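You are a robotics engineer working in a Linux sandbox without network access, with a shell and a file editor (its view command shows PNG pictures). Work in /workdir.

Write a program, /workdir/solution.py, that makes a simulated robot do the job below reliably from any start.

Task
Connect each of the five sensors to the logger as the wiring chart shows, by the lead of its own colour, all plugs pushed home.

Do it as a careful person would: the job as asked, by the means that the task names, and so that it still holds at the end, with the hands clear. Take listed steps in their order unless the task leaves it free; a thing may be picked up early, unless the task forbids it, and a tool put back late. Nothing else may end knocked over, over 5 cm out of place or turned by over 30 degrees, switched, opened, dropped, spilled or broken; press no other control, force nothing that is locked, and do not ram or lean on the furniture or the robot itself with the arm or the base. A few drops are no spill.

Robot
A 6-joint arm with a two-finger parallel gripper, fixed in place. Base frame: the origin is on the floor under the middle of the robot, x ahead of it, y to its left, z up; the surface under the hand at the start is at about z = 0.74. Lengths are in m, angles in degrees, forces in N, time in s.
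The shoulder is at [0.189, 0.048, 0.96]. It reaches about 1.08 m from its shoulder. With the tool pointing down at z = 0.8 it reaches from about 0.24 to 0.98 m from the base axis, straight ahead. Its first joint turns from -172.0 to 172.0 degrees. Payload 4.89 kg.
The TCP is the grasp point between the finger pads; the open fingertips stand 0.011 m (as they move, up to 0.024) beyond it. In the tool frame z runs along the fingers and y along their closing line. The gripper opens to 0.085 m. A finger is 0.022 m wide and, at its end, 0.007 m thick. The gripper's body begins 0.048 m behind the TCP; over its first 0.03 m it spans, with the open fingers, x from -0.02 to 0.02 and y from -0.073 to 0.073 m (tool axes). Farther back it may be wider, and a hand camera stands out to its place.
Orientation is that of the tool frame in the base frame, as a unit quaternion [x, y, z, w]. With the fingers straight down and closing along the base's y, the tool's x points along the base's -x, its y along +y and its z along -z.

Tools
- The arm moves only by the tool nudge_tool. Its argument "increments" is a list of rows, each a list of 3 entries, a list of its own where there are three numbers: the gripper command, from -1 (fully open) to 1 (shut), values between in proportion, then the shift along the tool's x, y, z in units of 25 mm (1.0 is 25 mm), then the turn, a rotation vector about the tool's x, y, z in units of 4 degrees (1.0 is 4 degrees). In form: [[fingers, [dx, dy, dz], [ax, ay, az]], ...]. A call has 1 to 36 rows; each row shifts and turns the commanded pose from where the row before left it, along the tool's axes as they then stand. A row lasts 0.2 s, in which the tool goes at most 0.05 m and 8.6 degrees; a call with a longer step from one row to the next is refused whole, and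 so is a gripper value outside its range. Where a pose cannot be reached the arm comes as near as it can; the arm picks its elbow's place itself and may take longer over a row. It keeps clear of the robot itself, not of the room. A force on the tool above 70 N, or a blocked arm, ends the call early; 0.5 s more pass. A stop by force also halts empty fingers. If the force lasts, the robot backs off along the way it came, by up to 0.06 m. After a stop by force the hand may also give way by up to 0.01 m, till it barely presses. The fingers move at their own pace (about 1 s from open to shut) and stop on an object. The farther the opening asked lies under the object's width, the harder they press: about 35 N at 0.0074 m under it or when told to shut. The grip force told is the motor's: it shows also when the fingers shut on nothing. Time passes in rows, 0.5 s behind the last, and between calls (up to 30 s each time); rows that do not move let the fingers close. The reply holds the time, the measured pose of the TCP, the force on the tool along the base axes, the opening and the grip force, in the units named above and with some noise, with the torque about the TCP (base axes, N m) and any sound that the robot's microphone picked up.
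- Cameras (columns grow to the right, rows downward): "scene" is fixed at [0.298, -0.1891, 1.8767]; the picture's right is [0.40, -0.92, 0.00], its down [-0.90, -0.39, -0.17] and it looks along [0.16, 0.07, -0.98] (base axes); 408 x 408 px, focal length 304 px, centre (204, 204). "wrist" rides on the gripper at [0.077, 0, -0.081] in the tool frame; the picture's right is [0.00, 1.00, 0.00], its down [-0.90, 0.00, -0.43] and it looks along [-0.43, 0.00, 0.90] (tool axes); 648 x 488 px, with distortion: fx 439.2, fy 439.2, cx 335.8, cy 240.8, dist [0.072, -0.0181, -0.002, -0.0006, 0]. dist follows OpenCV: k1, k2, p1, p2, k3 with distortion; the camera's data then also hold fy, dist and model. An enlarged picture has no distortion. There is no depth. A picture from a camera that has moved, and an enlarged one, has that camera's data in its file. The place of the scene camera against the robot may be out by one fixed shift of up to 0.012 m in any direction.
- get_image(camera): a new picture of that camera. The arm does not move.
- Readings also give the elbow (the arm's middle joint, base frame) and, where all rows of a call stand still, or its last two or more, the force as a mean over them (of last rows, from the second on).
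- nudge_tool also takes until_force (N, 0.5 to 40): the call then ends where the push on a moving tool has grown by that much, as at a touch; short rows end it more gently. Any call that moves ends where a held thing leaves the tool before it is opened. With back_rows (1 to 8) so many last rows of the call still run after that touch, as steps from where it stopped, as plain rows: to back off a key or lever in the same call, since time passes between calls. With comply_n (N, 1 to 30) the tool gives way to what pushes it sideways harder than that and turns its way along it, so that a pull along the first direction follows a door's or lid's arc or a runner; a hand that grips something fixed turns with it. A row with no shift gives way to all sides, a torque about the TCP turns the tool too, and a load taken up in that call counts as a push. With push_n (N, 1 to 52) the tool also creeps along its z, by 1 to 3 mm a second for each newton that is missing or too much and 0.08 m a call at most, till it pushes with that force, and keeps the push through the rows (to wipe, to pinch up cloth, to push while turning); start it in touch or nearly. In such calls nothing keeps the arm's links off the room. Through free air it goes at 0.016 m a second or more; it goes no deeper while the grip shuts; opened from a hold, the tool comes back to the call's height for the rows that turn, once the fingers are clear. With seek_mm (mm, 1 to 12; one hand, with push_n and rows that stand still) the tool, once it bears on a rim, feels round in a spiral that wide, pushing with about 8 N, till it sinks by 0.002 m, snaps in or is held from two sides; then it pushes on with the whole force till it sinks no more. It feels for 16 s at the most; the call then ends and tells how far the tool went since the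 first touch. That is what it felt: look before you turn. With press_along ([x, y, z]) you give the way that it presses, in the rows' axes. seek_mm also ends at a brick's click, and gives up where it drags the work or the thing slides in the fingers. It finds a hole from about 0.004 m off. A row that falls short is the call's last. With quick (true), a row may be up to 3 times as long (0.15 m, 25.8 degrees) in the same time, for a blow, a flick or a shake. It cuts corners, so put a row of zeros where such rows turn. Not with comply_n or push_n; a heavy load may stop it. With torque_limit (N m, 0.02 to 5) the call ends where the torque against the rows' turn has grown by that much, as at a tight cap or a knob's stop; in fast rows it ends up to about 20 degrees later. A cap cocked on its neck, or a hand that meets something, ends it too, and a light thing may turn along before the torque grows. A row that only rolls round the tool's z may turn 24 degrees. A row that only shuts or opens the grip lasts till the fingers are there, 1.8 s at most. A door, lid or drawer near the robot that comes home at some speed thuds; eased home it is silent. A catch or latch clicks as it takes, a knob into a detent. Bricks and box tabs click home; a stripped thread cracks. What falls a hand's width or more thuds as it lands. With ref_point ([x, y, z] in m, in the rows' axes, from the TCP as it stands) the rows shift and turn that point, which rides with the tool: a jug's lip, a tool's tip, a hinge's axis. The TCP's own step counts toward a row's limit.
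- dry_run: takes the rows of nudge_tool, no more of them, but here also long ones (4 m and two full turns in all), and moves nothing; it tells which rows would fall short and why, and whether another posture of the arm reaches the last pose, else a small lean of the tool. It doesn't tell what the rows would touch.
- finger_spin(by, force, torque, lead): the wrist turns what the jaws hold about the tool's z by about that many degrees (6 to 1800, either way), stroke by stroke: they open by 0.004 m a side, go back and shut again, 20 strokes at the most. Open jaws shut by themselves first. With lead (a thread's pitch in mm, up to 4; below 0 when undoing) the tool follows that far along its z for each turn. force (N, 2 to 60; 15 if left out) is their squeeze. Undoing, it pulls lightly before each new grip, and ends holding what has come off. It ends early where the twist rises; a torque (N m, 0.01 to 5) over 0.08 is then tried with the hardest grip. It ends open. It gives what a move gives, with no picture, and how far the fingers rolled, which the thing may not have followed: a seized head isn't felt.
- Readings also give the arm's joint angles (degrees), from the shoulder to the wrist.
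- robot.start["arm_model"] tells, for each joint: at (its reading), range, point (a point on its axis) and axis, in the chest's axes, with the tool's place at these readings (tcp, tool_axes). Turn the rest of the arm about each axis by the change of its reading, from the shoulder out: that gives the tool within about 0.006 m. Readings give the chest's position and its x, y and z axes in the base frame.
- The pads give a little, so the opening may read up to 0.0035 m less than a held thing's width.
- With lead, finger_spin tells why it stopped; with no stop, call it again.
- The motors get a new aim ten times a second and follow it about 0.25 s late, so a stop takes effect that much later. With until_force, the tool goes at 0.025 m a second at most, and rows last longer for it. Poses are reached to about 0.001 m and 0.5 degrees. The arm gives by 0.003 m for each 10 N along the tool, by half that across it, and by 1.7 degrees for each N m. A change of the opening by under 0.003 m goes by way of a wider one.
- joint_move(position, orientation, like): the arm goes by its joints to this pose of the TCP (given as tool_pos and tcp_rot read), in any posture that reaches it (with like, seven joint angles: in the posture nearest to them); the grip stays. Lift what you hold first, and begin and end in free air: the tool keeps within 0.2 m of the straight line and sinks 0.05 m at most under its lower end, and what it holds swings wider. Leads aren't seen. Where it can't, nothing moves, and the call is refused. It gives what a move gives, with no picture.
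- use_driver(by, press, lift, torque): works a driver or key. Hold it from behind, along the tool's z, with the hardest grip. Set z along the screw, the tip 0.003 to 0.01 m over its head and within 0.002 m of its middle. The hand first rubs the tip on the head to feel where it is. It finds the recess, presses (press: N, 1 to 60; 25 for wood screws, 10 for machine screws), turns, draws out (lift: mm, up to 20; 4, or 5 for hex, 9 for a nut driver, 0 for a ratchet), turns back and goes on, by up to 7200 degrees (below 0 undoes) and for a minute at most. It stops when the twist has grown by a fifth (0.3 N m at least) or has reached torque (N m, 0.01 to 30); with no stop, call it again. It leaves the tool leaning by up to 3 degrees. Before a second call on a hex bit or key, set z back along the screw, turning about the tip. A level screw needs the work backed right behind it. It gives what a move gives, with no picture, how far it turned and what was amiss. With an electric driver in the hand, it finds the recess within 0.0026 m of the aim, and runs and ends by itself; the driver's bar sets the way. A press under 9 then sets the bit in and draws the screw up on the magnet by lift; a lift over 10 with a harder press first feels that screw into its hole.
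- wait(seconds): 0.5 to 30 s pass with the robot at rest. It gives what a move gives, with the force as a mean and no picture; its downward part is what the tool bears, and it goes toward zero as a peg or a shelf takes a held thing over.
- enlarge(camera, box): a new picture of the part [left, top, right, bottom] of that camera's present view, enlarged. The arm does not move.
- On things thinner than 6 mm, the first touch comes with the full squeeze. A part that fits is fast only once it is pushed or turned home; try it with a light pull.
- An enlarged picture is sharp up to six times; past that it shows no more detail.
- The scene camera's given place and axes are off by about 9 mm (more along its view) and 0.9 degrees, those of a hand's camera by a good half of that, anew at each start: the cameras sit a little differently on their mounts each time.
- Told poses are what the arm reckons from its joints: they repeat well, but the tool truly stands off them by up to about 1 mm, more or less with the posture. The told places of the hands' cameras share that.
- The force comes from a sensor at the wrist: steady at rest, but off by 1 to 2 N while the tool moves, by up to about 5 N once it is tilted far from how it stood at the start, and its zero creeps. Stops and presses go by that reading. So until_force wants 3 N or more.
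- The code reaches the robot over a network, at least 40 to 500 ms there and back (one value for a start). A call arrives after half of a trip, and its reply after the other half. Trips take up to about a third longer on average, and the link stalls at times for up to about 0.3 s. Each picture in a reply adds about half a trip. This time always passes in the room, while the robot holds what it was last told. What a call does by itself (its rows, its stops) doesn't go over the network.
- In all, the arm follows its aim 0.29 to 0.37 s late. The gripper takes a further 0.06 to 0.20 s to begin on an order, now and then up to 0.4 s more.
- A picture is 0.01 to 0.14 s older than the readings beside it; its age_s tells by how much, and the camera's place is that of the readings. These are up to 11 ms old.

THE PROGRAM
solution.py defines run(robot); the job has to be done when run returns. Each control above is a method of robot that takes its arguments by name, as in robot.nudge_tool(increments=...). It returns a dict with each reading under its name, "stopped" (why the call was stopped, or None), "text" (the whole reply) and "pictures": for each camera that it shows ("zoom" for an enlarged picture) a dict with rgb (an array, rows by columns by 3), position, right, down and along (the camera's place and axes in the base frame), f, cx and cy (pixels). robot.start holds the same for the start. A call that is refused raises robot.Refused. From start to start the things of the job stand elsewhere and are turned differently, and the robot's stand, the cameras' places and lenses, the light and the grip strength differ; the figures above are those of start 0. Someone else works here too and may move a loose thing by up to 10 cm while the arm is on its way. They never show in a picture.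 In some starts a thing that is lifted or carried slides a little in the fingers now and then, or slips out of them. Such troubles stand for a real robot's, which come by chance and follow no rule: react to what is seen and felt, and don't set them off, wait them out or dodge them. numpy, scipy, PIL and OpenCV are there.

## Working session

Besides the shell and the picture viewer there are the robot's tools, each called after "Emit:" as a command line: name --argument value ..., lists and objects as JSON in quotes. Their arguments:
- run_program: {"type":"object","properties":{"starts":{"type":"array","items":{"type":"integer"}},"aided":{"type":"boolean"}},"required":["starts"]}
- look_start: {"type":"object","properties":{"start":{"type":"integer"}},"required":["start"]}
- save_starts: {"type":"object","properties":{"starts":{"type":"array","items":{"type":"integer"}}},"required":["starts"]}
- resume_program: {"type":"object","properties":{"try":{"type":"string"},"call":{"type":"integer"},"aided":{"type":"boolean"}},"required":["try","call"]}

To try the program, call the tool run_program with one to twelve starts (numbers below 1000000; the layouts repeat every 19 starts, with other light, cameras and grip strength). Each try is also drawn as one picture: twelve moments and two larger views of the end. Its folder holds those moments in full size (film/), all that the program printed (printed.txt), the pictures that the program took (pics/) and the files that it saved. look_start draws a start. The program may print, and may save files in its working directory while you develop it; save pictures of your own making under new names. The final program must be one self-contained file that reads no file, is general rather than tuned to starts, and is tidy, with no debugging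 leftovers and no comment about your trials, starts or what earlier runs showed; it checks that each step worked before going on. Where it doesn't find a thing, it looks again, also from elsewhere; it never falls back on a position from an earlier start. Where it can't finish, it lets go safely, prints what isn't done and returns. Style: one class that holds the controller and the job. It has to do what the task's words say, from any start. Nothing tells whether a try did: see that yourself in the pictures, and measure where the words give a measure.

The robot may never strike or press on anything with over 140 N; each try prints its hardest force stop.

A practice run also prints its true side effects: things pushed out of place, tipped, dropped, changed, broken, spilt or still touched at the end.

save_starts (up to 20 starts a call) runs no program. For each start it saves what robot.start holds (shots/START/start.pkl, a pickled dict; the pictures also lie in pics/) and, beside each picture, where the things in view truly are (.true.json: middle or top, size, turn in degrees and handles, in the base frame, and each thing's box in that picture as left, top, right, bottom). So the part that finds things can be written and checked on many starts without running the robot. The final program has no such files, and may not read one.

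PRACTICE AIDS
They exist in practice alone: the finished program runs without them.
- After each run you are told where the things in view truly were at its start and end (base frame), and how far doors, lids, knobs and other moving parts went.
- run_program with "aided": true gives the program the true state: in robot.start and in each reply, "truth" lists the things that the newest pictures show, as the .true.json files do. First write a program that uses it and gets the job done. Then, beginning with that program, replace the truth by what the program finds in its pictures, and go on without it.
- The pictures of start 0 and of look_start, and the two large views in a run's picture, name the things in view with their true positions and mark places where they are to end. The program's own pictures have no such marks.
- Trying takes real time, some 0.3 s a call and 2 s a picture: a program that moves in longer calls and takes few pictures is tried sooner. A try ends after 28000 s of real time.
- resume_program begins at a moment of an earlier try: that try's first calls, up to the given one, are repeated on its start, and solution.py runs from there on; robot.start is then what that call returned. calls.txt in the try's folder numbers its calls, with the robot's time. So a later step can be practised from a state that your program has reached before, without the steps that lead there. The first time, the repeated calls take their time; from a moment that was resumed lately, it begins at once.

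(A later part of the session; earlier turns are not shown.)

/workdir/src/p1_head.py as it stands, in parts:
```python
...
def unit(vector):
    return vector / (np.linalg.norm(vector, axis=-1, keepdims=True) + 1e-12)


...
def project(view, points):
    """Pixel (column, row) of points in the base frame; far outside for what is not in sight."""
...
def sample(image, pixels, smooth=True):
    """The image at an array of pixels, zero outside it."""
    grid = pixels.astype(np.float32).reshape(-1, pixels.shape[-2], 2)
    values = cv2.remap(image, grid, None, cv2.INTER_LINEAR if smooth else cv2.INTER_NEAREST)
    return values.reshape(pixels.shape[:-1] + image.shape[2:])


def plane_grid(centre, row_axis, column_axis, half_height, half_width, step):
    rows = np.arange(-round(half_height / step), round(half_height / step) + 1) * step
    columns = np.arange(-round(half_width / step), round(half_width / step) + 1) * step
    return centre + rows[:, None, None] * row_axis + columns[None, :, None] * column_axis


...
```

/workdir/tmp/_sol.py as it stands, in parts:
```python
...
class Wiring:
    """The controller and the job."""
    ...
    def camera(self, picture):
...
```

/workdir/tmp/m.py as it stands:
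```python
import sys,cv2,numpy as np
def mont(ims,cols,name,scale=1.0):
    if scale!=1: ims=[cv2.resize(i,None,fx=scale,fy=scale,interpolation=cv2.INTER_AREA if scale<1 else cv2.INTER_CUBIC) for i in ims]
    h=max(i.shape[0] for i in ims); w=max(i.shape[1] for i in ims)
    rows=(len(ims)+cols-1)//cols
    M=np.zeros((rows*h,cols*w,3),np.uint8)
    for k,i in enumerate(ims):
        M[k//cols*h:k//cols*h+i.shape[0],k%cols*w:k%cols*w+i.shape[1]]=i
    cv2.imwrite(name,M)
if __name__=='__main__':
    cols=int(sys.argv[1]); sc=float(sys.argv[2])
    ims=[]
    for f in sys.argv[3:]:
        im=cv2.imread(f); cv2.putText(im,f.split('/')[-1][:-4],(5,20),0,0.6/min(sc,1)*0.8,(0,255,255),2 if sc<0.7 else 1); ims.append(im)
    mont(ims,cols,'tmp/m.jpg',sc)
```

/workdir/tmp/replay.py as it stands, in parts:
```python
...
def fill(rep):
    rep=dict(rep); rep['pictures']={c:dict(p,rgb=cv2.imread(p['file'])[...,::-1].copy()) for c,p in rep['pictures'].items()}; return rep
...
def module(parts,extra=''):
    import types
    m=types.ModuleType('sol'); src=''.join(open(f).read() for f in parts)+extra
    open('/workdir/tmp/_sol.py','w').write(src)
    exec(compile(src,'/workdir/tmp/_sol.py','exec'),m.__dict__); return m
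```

Emit:
run_program --starts '[10,11,12,13,14,15,16,17,18]' --aided true

```text
start 10: the program ran to its end; ended at 47 s after 29 calls; force stops 0; side effects: none; picture: runs/011_start10/film.png
truly, at the start (base frame, m): red lead middle [0.601, 0.179, 0.743]; red plug middle [0.741, 0.227, 0.747], turned -79.0 degrees; red plug middle [0.749, 0.184, 0.747], turned -80.0 degrees; blue lead middle [0.7, -0.459, 0.743]; blue plug middle [0.847, -0.476, 0.747], turned -106.0 degrees; blue plug middle [0.836, -0.519, 0.747], turned -101.0 degrees; yellow lead middle [0.654, 0.325, 0.743]; yellow plug middle [0.802, 0.32, 0.747], turned -100.0 degrees; yellow plug middle [0.794, 0.277, 0.747], turned -100.0 degrees; green lead middle [0.649, -0.592, 0.743]; green plug middle [0.797, -0.591, 0.747], turned -98.0 degrees; green plug middle [0.791, -0.635, 0.747], turned -98.0 degrees; orange lead middle [0.598, -0.441, 0.745]; orange plug middle [0.742, -0.399, 0.747], turned -79.0 degrees; orange plug middle [0.741, -0.425, 0.747], turned -72.0 degrees
truly, at the end (base frame, m): red lead middle [0.601, 0.179, 0.743]; red plug middle [0.741, 0.227, 0.747], turned -79.0 degrees; red plug middle [0.749, 0.184, 0.747], turned -80.0 degrees; blue lead middle [0.7, -0.459, 0.743]; blue plug middle [0.847, -0.476, 0.747], turned -106.0 degrees; blue plug middle [0.836, -0.519, 0.747], turned -101.0 degrees; yellow lead middle [0.654, 0.325, 0.743]; yellow plug middle [0.802, 0.32, 0.747], turned -100.0 degrees; yellow plug middle [0.794, 0.277, 0.747], turned -100.0 degrees; green lead middle [0.649, -0.592, 0.743]; green plug middle [0.797, -0.591, 0.747], turned -98.0 degrees; green plug middle [0.791, -0.635, 0.747], turned -98.0 degrees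; orange lead middle [0.598, -0.441, 0.745]; orange plug middle [0.742, -0.399, 0.747], turned -79.0 degrees; orange plug middle [0.741, -0.425, 0.747], turned -72.0 degrees; wiring chart middle [0.884, -0.126, 0.873], turned -87.0 degrees
True 0.74 5

start 11: the program ran to its end; ended at 40 s after 29 calls; force stops 0; side effects: none; picture: runs/011_start11/film.png
truly, at the start (base frame, m): red lead middle [0.619, 0.223, 0.743]; red plug middle [0.767, 0.228, 0.747], turned -96.0 degrees; red plug middle [0.762, 0.184, 0.747], turned -96.0 degrees; blue lead middle [0.617, -0.397, 0.744]; blue plug middle [0.757, -0.449, 0.747], turned -125.0 degrees; blue plug middle [0.731, -0.484, 0.747], turned -125.0 degrees; yellow lead middle [0.565, 0.371, 0.743]; yellow plug middle [0.709, 0.334, 0.747], turned -113.0 degrees; yellow plug middle [0.692, 0.294, 0.747], turned -113.0 degrees; green lead middle [0.551, -0.495, 0.743]; green plug middle [0.688, -0.549, 0.747], turned -120.0 degrees; green plug middle [0.666, -0.587, 0.747], turned -120.0 degrees; orange lead middle [0.471, -0.393, 0.743]; orange plug middle [0.619, -0.392, 0.747], turned -98.0 degrees; orange plug middle [0.613, -0.436, 0.747], turned -98.0 degrees
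truly, at the end (base frame, m): red lead middle [0.619, 0.223, 0.743]; red plug middle [0.767, 0.228, 0.747], turned -96.0 degrees; red plug middle [0.762, 0.184, 0.747], turned -96.0 degrees; blue lead middle [0.617, -0.397, 0.744]; blue plug middle [0.757, -0.449, 0.747], turned -125.0 degrees; blue plug middle [0.731, -0.484, 0.747], turned -125.0 degrees; yellow lead middle [0.565, 0.371, 0.743]; yellow plug middle [0.709, 0.334, 0.747], turned -113.0 degrees; yellow plug middle [0.692, 0.294, 0.747], turned -113.0 degrees; green lead middle [0.551, -0.495, 0.743]; green plug middle [0.688, -0.549, 0.747], turned -120.0 degrees; green plug middle [0.666, -0.587, 0.747], turned -120.0 degrees; orange lead middle [0.471, -0.393, 0.743]; orange plug middle [0.619, -0.392, 0.747], turned -98.0 degrees; orange plug middle [0.613, -0.436, 0.747], turned -98.0 degrees
True 0.7393 5

start 12: the program ran to its end; ended at 41 s after 29 calls; force stops 0; side effects: none; picture: runs/011_start12/film.png
truly, at the start (base frame, m): red lead middle [0.739, 0.193, 0.743]; red plug middle [0.884, 0.162, 0.747], turned -110.0 degrees; red plug middle [0.868, 0.121, 0.747], turned -110.0 degrees; blue lead middle [0.552, -0.58, 0.744]; blue plug middle [0.685, -0.513, 0.747], turned -67.0 degrees; blue plug middle [0.701, -0.57, 0.748], turned -78.0 degrees; yellow lead middle [0.573, 0.298, 0.743]; yellow plug middle [0.721, 0.305, 0.747], turned -96.0 degrees; yellow plug middle [0.716, 0.261, 0.747], turned -96.0 degrees; green lead middle [0.696, -0.563, 0.743]; green plug middle [0.844, -0.58, 0.747], turned -106.0 degrees; green plug middle [0.832, -0.621, 0.747], turned -104.0 degrees; orange lead middle [0.63, -0.419, 0.743]; orange plug middle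 [0.775, -0.449, 0.747], turned -110.0 degrees; orange plug middle [0.76, -0.491, 0.747], turned -110.0 degrees
truly, at the end (base frame, m): red lead middle [0.739, 0.193, 0.743]; red plug middle [0.884, 0.162, 0.747], turned -110.0 degrees; red plug middle [0.868, 0.121, 0.747], turned -110.0 degrees; blue lead middle [0.552, -0.58, 0.744]; blue plug middle [0.685, -0.513, 0.747], turned -67.0 degrees; blue plug middle [0.701, -0.57, 0.748], turned -78.0 degrees; yellow lead middle [0.573, 0.298, 0.743]; yellow plug middle [0.721, 0.305, 0.747], turned -96.0 degrees; yellow plug middle [0.716, 0.261, 0.747], turned -96.0 degrees; green lead middle [0.696, -0.563, 0.743]; green plug middle [0.844, -0.58, 0.747], turned -106.0 degrees; green plug middle [0.832, -0.621, 0.747], turned -104.0 degrees; orange lead middle [0.63, -0.419, 0.743]; orange plug middle [0.775, -0.449, 0.747], turned -110.0 degrees; orange plug middle [0.76, -0.491, 0.747], turned -110.0 degrees; wiring chart middle [0.905, -0.158, 0.873], turned -86.0 degrees
True 0.7422 5

start 13: the program ran to its end; ended at 47 s after 29 calls; force stops 0; side effects: none; picture: runs/011_start13/film.png
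truly, at the start (base frame, m): red lead middle [0.467, 0.278, 0.743]; red plug middle [0.615, 0.271, 0.747], turned -101.0 degrees; red plug middle [0.606, 0.228, 0.747], turned -101.0 degrees; blue lead middle [0.548, -0.459, 0.743]; blue plug middle [0.692, -0.423, 0.747], turned -84.0 degrees; blue plug middle [0.696, -0.467, 0.747], turned -84.0 degrees; yellow lead middle [0.454, 0.429, 0.743]; yellow plug middle [0.596, 0.387, 0.747], turned -115.0 degrees; yellow plug middle [0.578, 0.347, 0.747], turned -115.0 degrees; green lead middle [0.588, -0.604, 0.743]; green plug middle [0.718, -0.532, 0.747], turned -70.0 degrees; green plug middle [0.733, -0.573, 0.747], turned -70.0 degrees; orange lead middle [0.474, -0.394, 0.743]; orange plug middle [0.606, -0.326, 0.747], turned -71.0 degrees; orange plug middle [0.62, -0.368, 0.747], turned -71.0 degrees; wiring chart middle [0.823, -0.128, 0.873], turned -82.0 degrees
truly, at the end (base frame, m): red lead middle [0.467, 0.278, 0.743]; red plug middle [0.615, 0.271, 0.747], turned -101.0 degrees; red plug middle [0.606, 0.228, 0.747], turned -101.0 degrees; blue lead middle [0.548, -0.459, 0.743]; blue plug middle [0.692, -0.423, 0.747], turned -84.0 degrees; blue plug middle [0.696, -0.467, 0.747], turned -84.0 degrees; yellow lead middle [0.454, 0.429, 0.743]; yellow plug middle [0.596, 0.387, 0.747], turned -115.0 degrees; yellow plug middle [0.578, 0.347, 0.747], turned -115.0 degrees; green lead middle [0.588, -0.604, 0.743]; green plug middle [0.718, -0.532, 0.747], turned -70.0 degrees; green plug middle [0.733, -0.573, 0.747], turned -70.0 degrees; orange lead middle [0.474, -0.394, 0.743]; orange plug middle [0.606, -0.326, 0.747], turned -71.0 degrees; orange plug middle [0.62, -0.368, 0.747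], turned -71.0 degrees; wiring chart middle [0.823, -0.128, 0.873], turned -82.0 degrees
True 0.7411 5

start 14: the program ran to its end; ended at 38 s after 29 calls; force stops 0; side effects: none; picture: runs/011_start14/film.png
truly, at the start (base frame, m): red lead middle [0.535, 0.175, 0.743]; red plug middle [0.686, 0.158, 0.747], turned -121.0 degrees; red plug middle [0.663, 0.12, 0.747], turned -121.0 degrees; blue lead middle [0.366, -0.537, 0.743]; blue plug middle [0.51, -0.503, 0.747], turned -85.0 degrees; blue plug middle [0.514, -0.547, 0.747], turned -85.0 degrees; yellow lead middle [0.407, 0.281, 0.743]; yellow plug middle [0.552, 0.246, 0.747], turned -112.0 degrees; yellow plug middle [0.535, 0.205, 0.747], turned -112.0 degrees; green lead middle [0.492, -0.67, 0.743]; green plug middle [0.624, -0.602, 0.747], turned -71.0 degrees; green plug middle [0.638, -0.644, 0.747], turned -71.0 degrees; orange lead middle [0.539, -0.467, 0.743]; orange plug middle [0.663, -0.405, 0.747], turned -56.0 degrees; orange plug middle [0.688, -0.442, 0.747], turned -56.0 degrees
truly, at the end (base frame, m): red lead middle [0.535, 0.175, 0.743]; red plug middle [0.686, 0.158, 0.747], turned -121.0 degrees; red plug middle [0.663, 0.12, 0.747], turned -121.0 degrees; blue lead middle [0.366, -0.537, 0.743]; blue plug middle [0.51, -0.503, 0.747], turned -85.0 degrees; blue plug middle [0.514, -0.547, 0.747], turned -85.0 degrees; yellow lead middle [0.407, 0.281, 0.743]; yellow plug middle [0.552, 0.246, 0.747], turned -112.0 degrees; yellow plug middle [0.535, 0.205, 0.747], turned -112.0 degrees; green lead middle [0.492, -0.67, 0.743]; green plug middle [0.624, -0.602, 0.747], turned -71.0 degrees; green plug middle [0.638, -0.644, 0.747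], turned -71.0 degrees; orange lead middle [0.539, -0.467, 0.743]; orange plug middle [0.663, -0.405, 0.747], turned -56.0 degrees; orange plug middle [0.688, -0.442, 0.747], turned -56.0 degrees
True 0.7404 5

start 15: the program ran to its end; ended at 43 s after 29 calls; force stops 0; side effects: none; picture: runs/011_start15/film.png
truly, at the start (base frame, m): red lead middle [0.567, 0.167, 0.743]; blue lead middle [0.613, -0.429, 0.743]; blue plug middle [0.762, -0.459, 0.747], turned -124.0 degrees; blue plug middle [0.737, -0.496, 0.747], turned -124.0 degrees; yellow lead middle [0.443, 0.292, 0.743]; yellow plug middle [0.584, 0.339, 0.747], turned -80.0 degrees; yellow plug middle [0.591, 0.295, 0.747], turned -80.0 degrees; green lead middle [0.596, -0.578, 0.743]; green plug middle [0.74, -0.543, 0.747], turned -85.0 degrees; green plug middle [0.744, -0.587, 0.747], turned -85.0 degrees; orange lead middle [0.462, -0.358, 0.743]; orange plug middle [0.612, -0.354, 0.747], turned -103.0 degrees; orange plug middle [0.602, -0.397, 0.747], turned -103.0 degrees; wiring chart middle [0.718, -0.097, 0.873], turned -85.0 degrees
truly, at the end (base frame, m): red lead middle [0.567, 0.167, 0.743]; blue lead middle [0.613, -0.429, 0.743]; blue plug middle [0.762, -0.459, 0.747], turned -124.0 degrees; blue plug middle [0.737, -0.496, 0.747], turned -124.0 degrees; yellow lead middle [0.443, 0.292, 0.743]; yellow plug middle [0.584, 0.339, 0.747], turned -80.0 degrees; yellow plug middle [0.591, 0.295, 0.747], turned -80.0 degrees; green lead middle [0.596, -0.578, 0.743]; green plug middle [0.74, -0.543, 0.747], turned -85.0 degrees; green plug middle [0.744, -0.587, 0.747], turned -85.0 degrees; orange lead middle [0.462, -0.358, 0.743]; orange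 plug middle [0.612, -0.354, 0.747], turned -103.0 degrees; orange plug middle [0.602, -0.397, 0.747], turned -103.0 degrees
True 0.7402 5

start 16: the program ran to its end; ended at 37 s after 29 calls; force stops 0; side effects: none; picture: runs/011_start16/film.png
truly, at the start (base frame, m): red lead middle [0.667, 0.308, 0.744]; red plug middle [0.803, 0.25, 0.747], turned -122.0 degrees; red plug middle [0.784, 0.217, 0.747], turned -124.0 degrees; blue lead middle [0.491, -0.396, 0.743]; blue plug middle [0.636, -0.364, 0.747], turned -86.0 degrees; blue plug middle [0.639, -0.408, 0.747], turned -86.0 degrees; yellow lead middle [0.689, 0.314, 0.744]; yellow plug middle [0.819, 0.386, 0.747], turned -70.0 degrees; yellow plug middle [0.834, 0.345, 0.747], turned -70.0 degrees; green lead middle [0.586, -0.651, 0.743]; green plug middle [0.71, -0.57, 0.747], turned -65.0 degrees; green plug middle [0.728, -0.61, 0.747], turned -66.0 degrees; orange lead middle [0.568, -0.364, 0.743]; orange plug middle [0.711, -0.352, 0.747], turned -84.0 degrees; orange plug middle [0.716, -0.396, 0.747], turned -84.0 degrees; wiring chart middle [0.917, -0.166, 0.873], turned -75.0 degrees
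truly, at the end (base frame, m): red lead middle [0.667, 0.308, 0.744]; red plug middle [0.803, 0.25, 0.747], turned -122.0 degrees; red plug middle [0.784, 0.217, 0.747], turned -124.0 degrees; blue lead middle [0.491, -0.396, 0.743]; blue plug middle [0.636, -0.364, 0.747], turned -86.0 degrees; blue plug middle [0.639, -0.408, 0.747], turned -86.0 degrees; yellow lead middle [0.689, 0.314, 0.744]; yellow plug middle [0.819, 0.386, 0.747], turned -70.0 degrees; yellow plug middle [0.834, 0.345, 0.747], turned -70.0 degrees; green lead middle [0.586, -0.651, 0.743]; green plug middle [0.71, -0.57, 0.747], turned -65.0 degrees; green plug middle [0.728, -0.61, 0.747], turned -66.0 degrees; orange lead middle [0.568, -0.364, 0.743]; orange plug middle [0.711, -0.352, 0.747], turned -84.0 degrees; orange plug middle [0.716, -0.396, 0.747], turned -84.0 degrees; wiring chart middle [0.917, -0.166, 0.873], turned -75.0 degrees
True 0.74 5

start 17: the program ran to its end; ended at 48 s after 29 calls; force stops 0; side effects: none; picture: runs/011_start17/film.png
truly, at the start (base frame, m): red lead middle [0.566, 0.178, 0.743]; red plug middle [0.709, 0.186, 0.747], turned -95.0 degrees; red plug middle [0.714, 0.144, 0.747], turned -93.0 degrees; blue lead middle [0.587, -0.483, 0.743]; blue plug middle [0.727, -0.522, 0.747], turned -116.0 degrees; blue plug middle [0.714, -0.565, 0.747], turned -114.0 degrees; yellow lead middle [0.587, 0.24, 0.744]; yellow plug middle [0.722, 0.305, 0.747], turned -72.0 degrees; yellow plug middle [0.732, 0.263, 0.747], turned -76.0 degrees; green lead middle [0.457, -0.737, 0.743]; green plug middle [0.581, -0.656, 0.747], turned -66.0 degrees; green plug middle [0.599, -0.697, 0.747], turned -66.0 degrees; orange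 lead middle [0.478, -0.375, 0.744]; orange plug middle [0.608, -0.447, 0.747], turned -128.0 degrees; orange plug middle [0.583, -0.481, 0.747], turned -124.0 degrees
truly, at the end (base frame, m): red lead middle [0.566, 0.178, 0.743]; red plug middle [0.709, 0.186, 0.747], turned -95.0 degrees; red plug middle [0.714, 0.144, 0.747], turned -93.0 degrees; blue lead middle [0.587, -0.483, 0.743]; blue plug middle [0.727, -0.522, 0.747], turned -116.0 degrees; blue plug middle [0.714, -0.565, 0.747], turned -114.0 degrees; yellow lead middle [0.587, 0.24, 0.744]; yellow plug middle [0.722, 0.305, 0.747], turned -72.0 degrees; yellow plug middle [0.732, 0.263, 0.747], turned -76.0 degrees; green lead middle [0.457, -0.737, 0.743]; orange lead middle [0.478, -0.375, 0.744]; orange plug middle [0.608, -0.447, 0.747], turned -128.0 degrees; orange plug middle [0.583, -0.481, 0.747], turned -124.0 degrees; wiring chart middle [0.828, -0.165, 0.873], turned -95.0 degrees
True 0.7398 5

start 18: the program ran to its end; ended at 41 s after 29 calls; force stops 0; side effects: none; picture: runs/011_start18/film.png
truly, at the start (base frame, m): red lead middle [0.555, 0.064, 0.743]; red plug middle [0.687, 0.072, 0.747], turned -70.0 degrees; red plug middle [0.701, 0.03, 0.747], turned -71.0 degrees; blue lead middle [0.593, -0.606, 0.743]; blue plug middle [0.734, -0.561, 0.747], turned -81.0 degrees; blue plug middle [0.741, -0.605, 0.747], turned -81.0 degrees; yellow lead middle [0.521, 0.158, 0.743]; yellow plug middle [0.669, 0.165, 0.747], turned -96.0 degrees; yellow plug middle [0.665, 0.121, 0.747], turned -96.0 degrees; green lead middle [0.482, -0.683, 0.743]; green plug middle [0.63, -0.685, 0.747], turned -99.0 degrees; green plug middle [0.623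, -0.729, 0.747], turned -99.0 degrees; orange lead middle [0.593, -0.302, 0.756]; orange plug middle [0.64, -0.412, 0.747], turned -128.0 degrees; orange plug middle [0.613, -0.446, 0.747], turned -128.0 degrees; wiring chart middle [0.832, -0.315, 0.873], turned -90.0 degrees
truly, at the end (base frame, m): red lead middle [0.555, 0.064, 0.743]; red plug middle [0.687, 0.072, 0.747], turned -70.0 degrees; red plug middle [0.701, 0.03, 0.747], turned -71.0 degrees; blue lead middle [0.593, -0.606, 0.743]; blue plug middle [0.734, -0.561, 0.747], turned -81.0 degrees; blue plug middle [0.741, -0.605, 0.747], turned -81.0 degrees; yellow lead middle [0.521, 0.158, 0.743]; yellow plug middle [0.669, 0.165, 0.747], turned -96.0 degrees; yellow plug middle [0.665, 0.121, 0.747], turned -96.0 degrees; green lead middle [0.482, -0.683, 0.743]; green plug middle [0.63, -0.685, 0.747], turned -99.0 degrees; green plug middle [0.623, -0.729, 0.747], turned -99.0 degrees; orange lead middle [0.593, -0.302, 0.756]; orange plug middle [0.64, -0.412, 0.747], turned -128.0 degrees; orange plug middle [0.613, -0.446, 0.747], turned -128.0 degrees; wiring chart middle [0.832, -0.315, 0.873], turned -90.0 degrees
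True 0.74 5
```

```bash
cd /workdir
cat > tmp/st.py <<'E'
import sys,glob,pickle,numpy as np,cv2
sys.path.insert(0,'/workdir/tmp')
import replay
from m import mont
np.set_printoptions(precision=4,suppress=True,linewidth=200)
m=replay.module(sorted(glob.glob('/workdir/src/p*.py')))
def load(n):
    state,views=pickle.load(open(glob.glob(f'/workdir/runs/01[01]_start{n}/state.pkl')[0],'rb'))
    class R: start=None
    s=pickle.load(open(f'/workdir/shots/{n}/start.pkl','rb'))
    R.start=s
    j=m.Wiring(R); vars(j).update(state)
    for v in views: v.rgb=v.rgb.astype(np.float32)
    return j,views
def bgr(rgb): return (np.clip(rgb,0,1)*255).astype(np.uint8)[...,::-1].copy()
E
cat > tmp/t4.py <<'E'
from st import *
ims=[]
for n in range(19):
    j,views=load(n)
    mid=np.mean([d.middle for d in j.devices],0)
    grid=m.plane_grid(np.r_[mid[0]+0.09,mid[1],0.744],np.array([-1,0,0]),np.array([0,-1,0]),0.34,0.66,0.0034)
    best=np.zeros(grid.shape[:2]); out=np.zeros(grid.shape,np.float32)
    for v in views:
        px=m.project(v,grid); w=m.sample(v.clear,px,False)*m.unit(v.eye-grid)[...,2]
        c=m.sample(cv2.GaussianBlur(v.rgb,(0,0),0.8),px); k=w>best; out[k]=c[k]; best[k]=w[k]
    im=bgr(out); cv2.putText(im,str(n),(5,20),0,0.7,(255,0,255),2)
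    r=np.linalg.norm(grid[...,:2]-[0.06,0],axis=-1); im[np.abs(r-0.91)<0.002]=(255,0,255)
    ims.append(im)
mont(ims,4,'/workdir/tmp/m.jpg')
E
cd tmp && python3 t4.py
```

```text
(no output)
```

View /workdir/tmp/m.jpg

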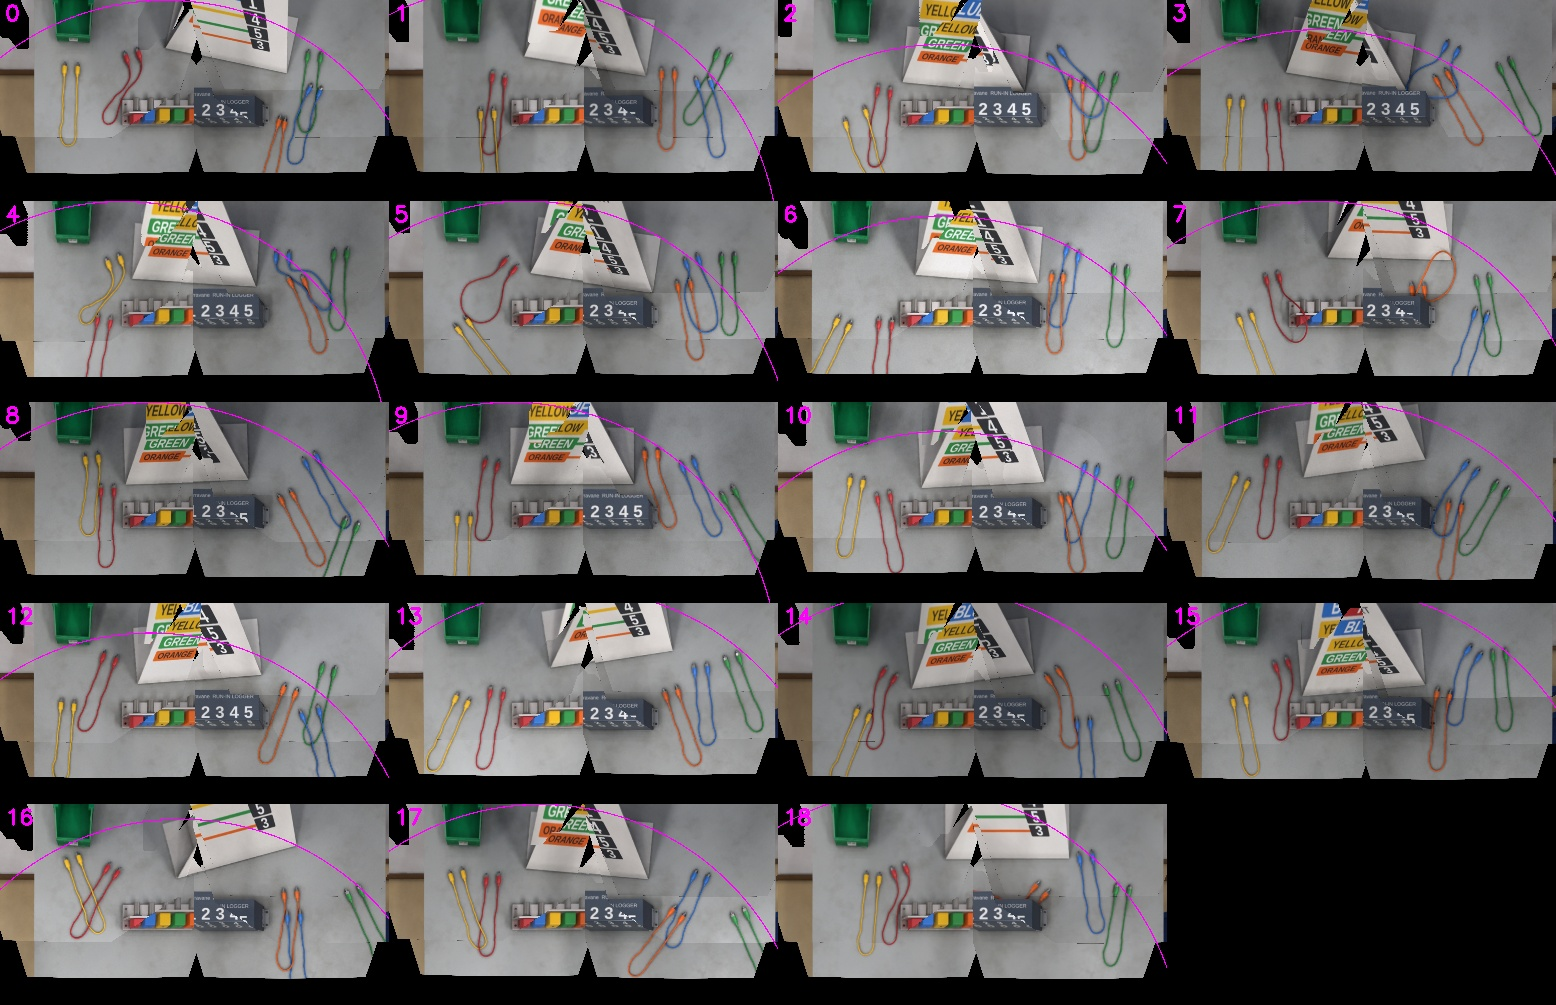

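```bash
cd /workdir/tmp
cat > t5.py <<'E'
from st import *
j,_=load(0)
calls=replay.load('/workdir/runs/009_start0')
j.mount=np.array([1.4255,4.6032,-3.5055,-1.7862,4.6827,-3.8392])/1000
ims=[]
for k in (29,36):
    rep=replay.fill(calls[k][2]); p=rep['pictures']['zoom']; v=j.camera(p)
    tool=np.array(calls[k-1][2]['tool_pos']); ax=m.Rotation.from_quat(calls[k-1][2]['tcp_rot']).as_matrix()
    print(rep.keys(), [ (t['centre'],t['yaw'],t['tilt']) for t in rep['truth'] if t['name']=='red plug'],tool)
    P=ax*[-1,1,-1]; o=tool+P@[0,0.0,-0.0185]
    im=cv2.resize(p['rgb'][...,::-1],None,fx=2,fy=2,interpolation=cv2.INTER_CUBIC); im=((im/255)**0.6*255).astype(np.uint8)
    for s,r in ((0.03,0.0015),(0.02,0.0076),(0.012,0.0076),(-0.010,0.0076),(-0.012,0.0048),(-0.022,0.0034)):
        a=np.radians(np.arange(-22.5,203,45)); pts=o+np.c_[np.full(len(a),s),r*np.cos(a),r*np.sin(a)]@P.T
        cv2.polylines(im,[(((m.project(v,pts)+.5)*2-.5)*16).astype(np.int32)],False,(0,255,0),1,cv2.LINE_AA,4)
    ims.append(im[:880,400:900])
mont(ims,2,'m.jpg')
E
python3 t5.py
```

```text
dict_keys(['stopped', 'text', '2.51 times; it has an f, cx and cy of its own', 'truth', 'pictures']) [([0.771, 0.135, 0.847], -72.0, 90), ([0.787, 0.091, 0.747], -65.0, 90)] [0.7679 0.1334 0.865 ]
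dict_keys(['stopped', 'text', '2.18 times; it has an f, cx and cy of its own', 'truth', 'pictures']) [([0.508, 0.117, 0.788], -89.0, 90), ([0.56, 0.192, 0.747], -53.0, 90)] [0.5042 0.1167 0.8064]
```

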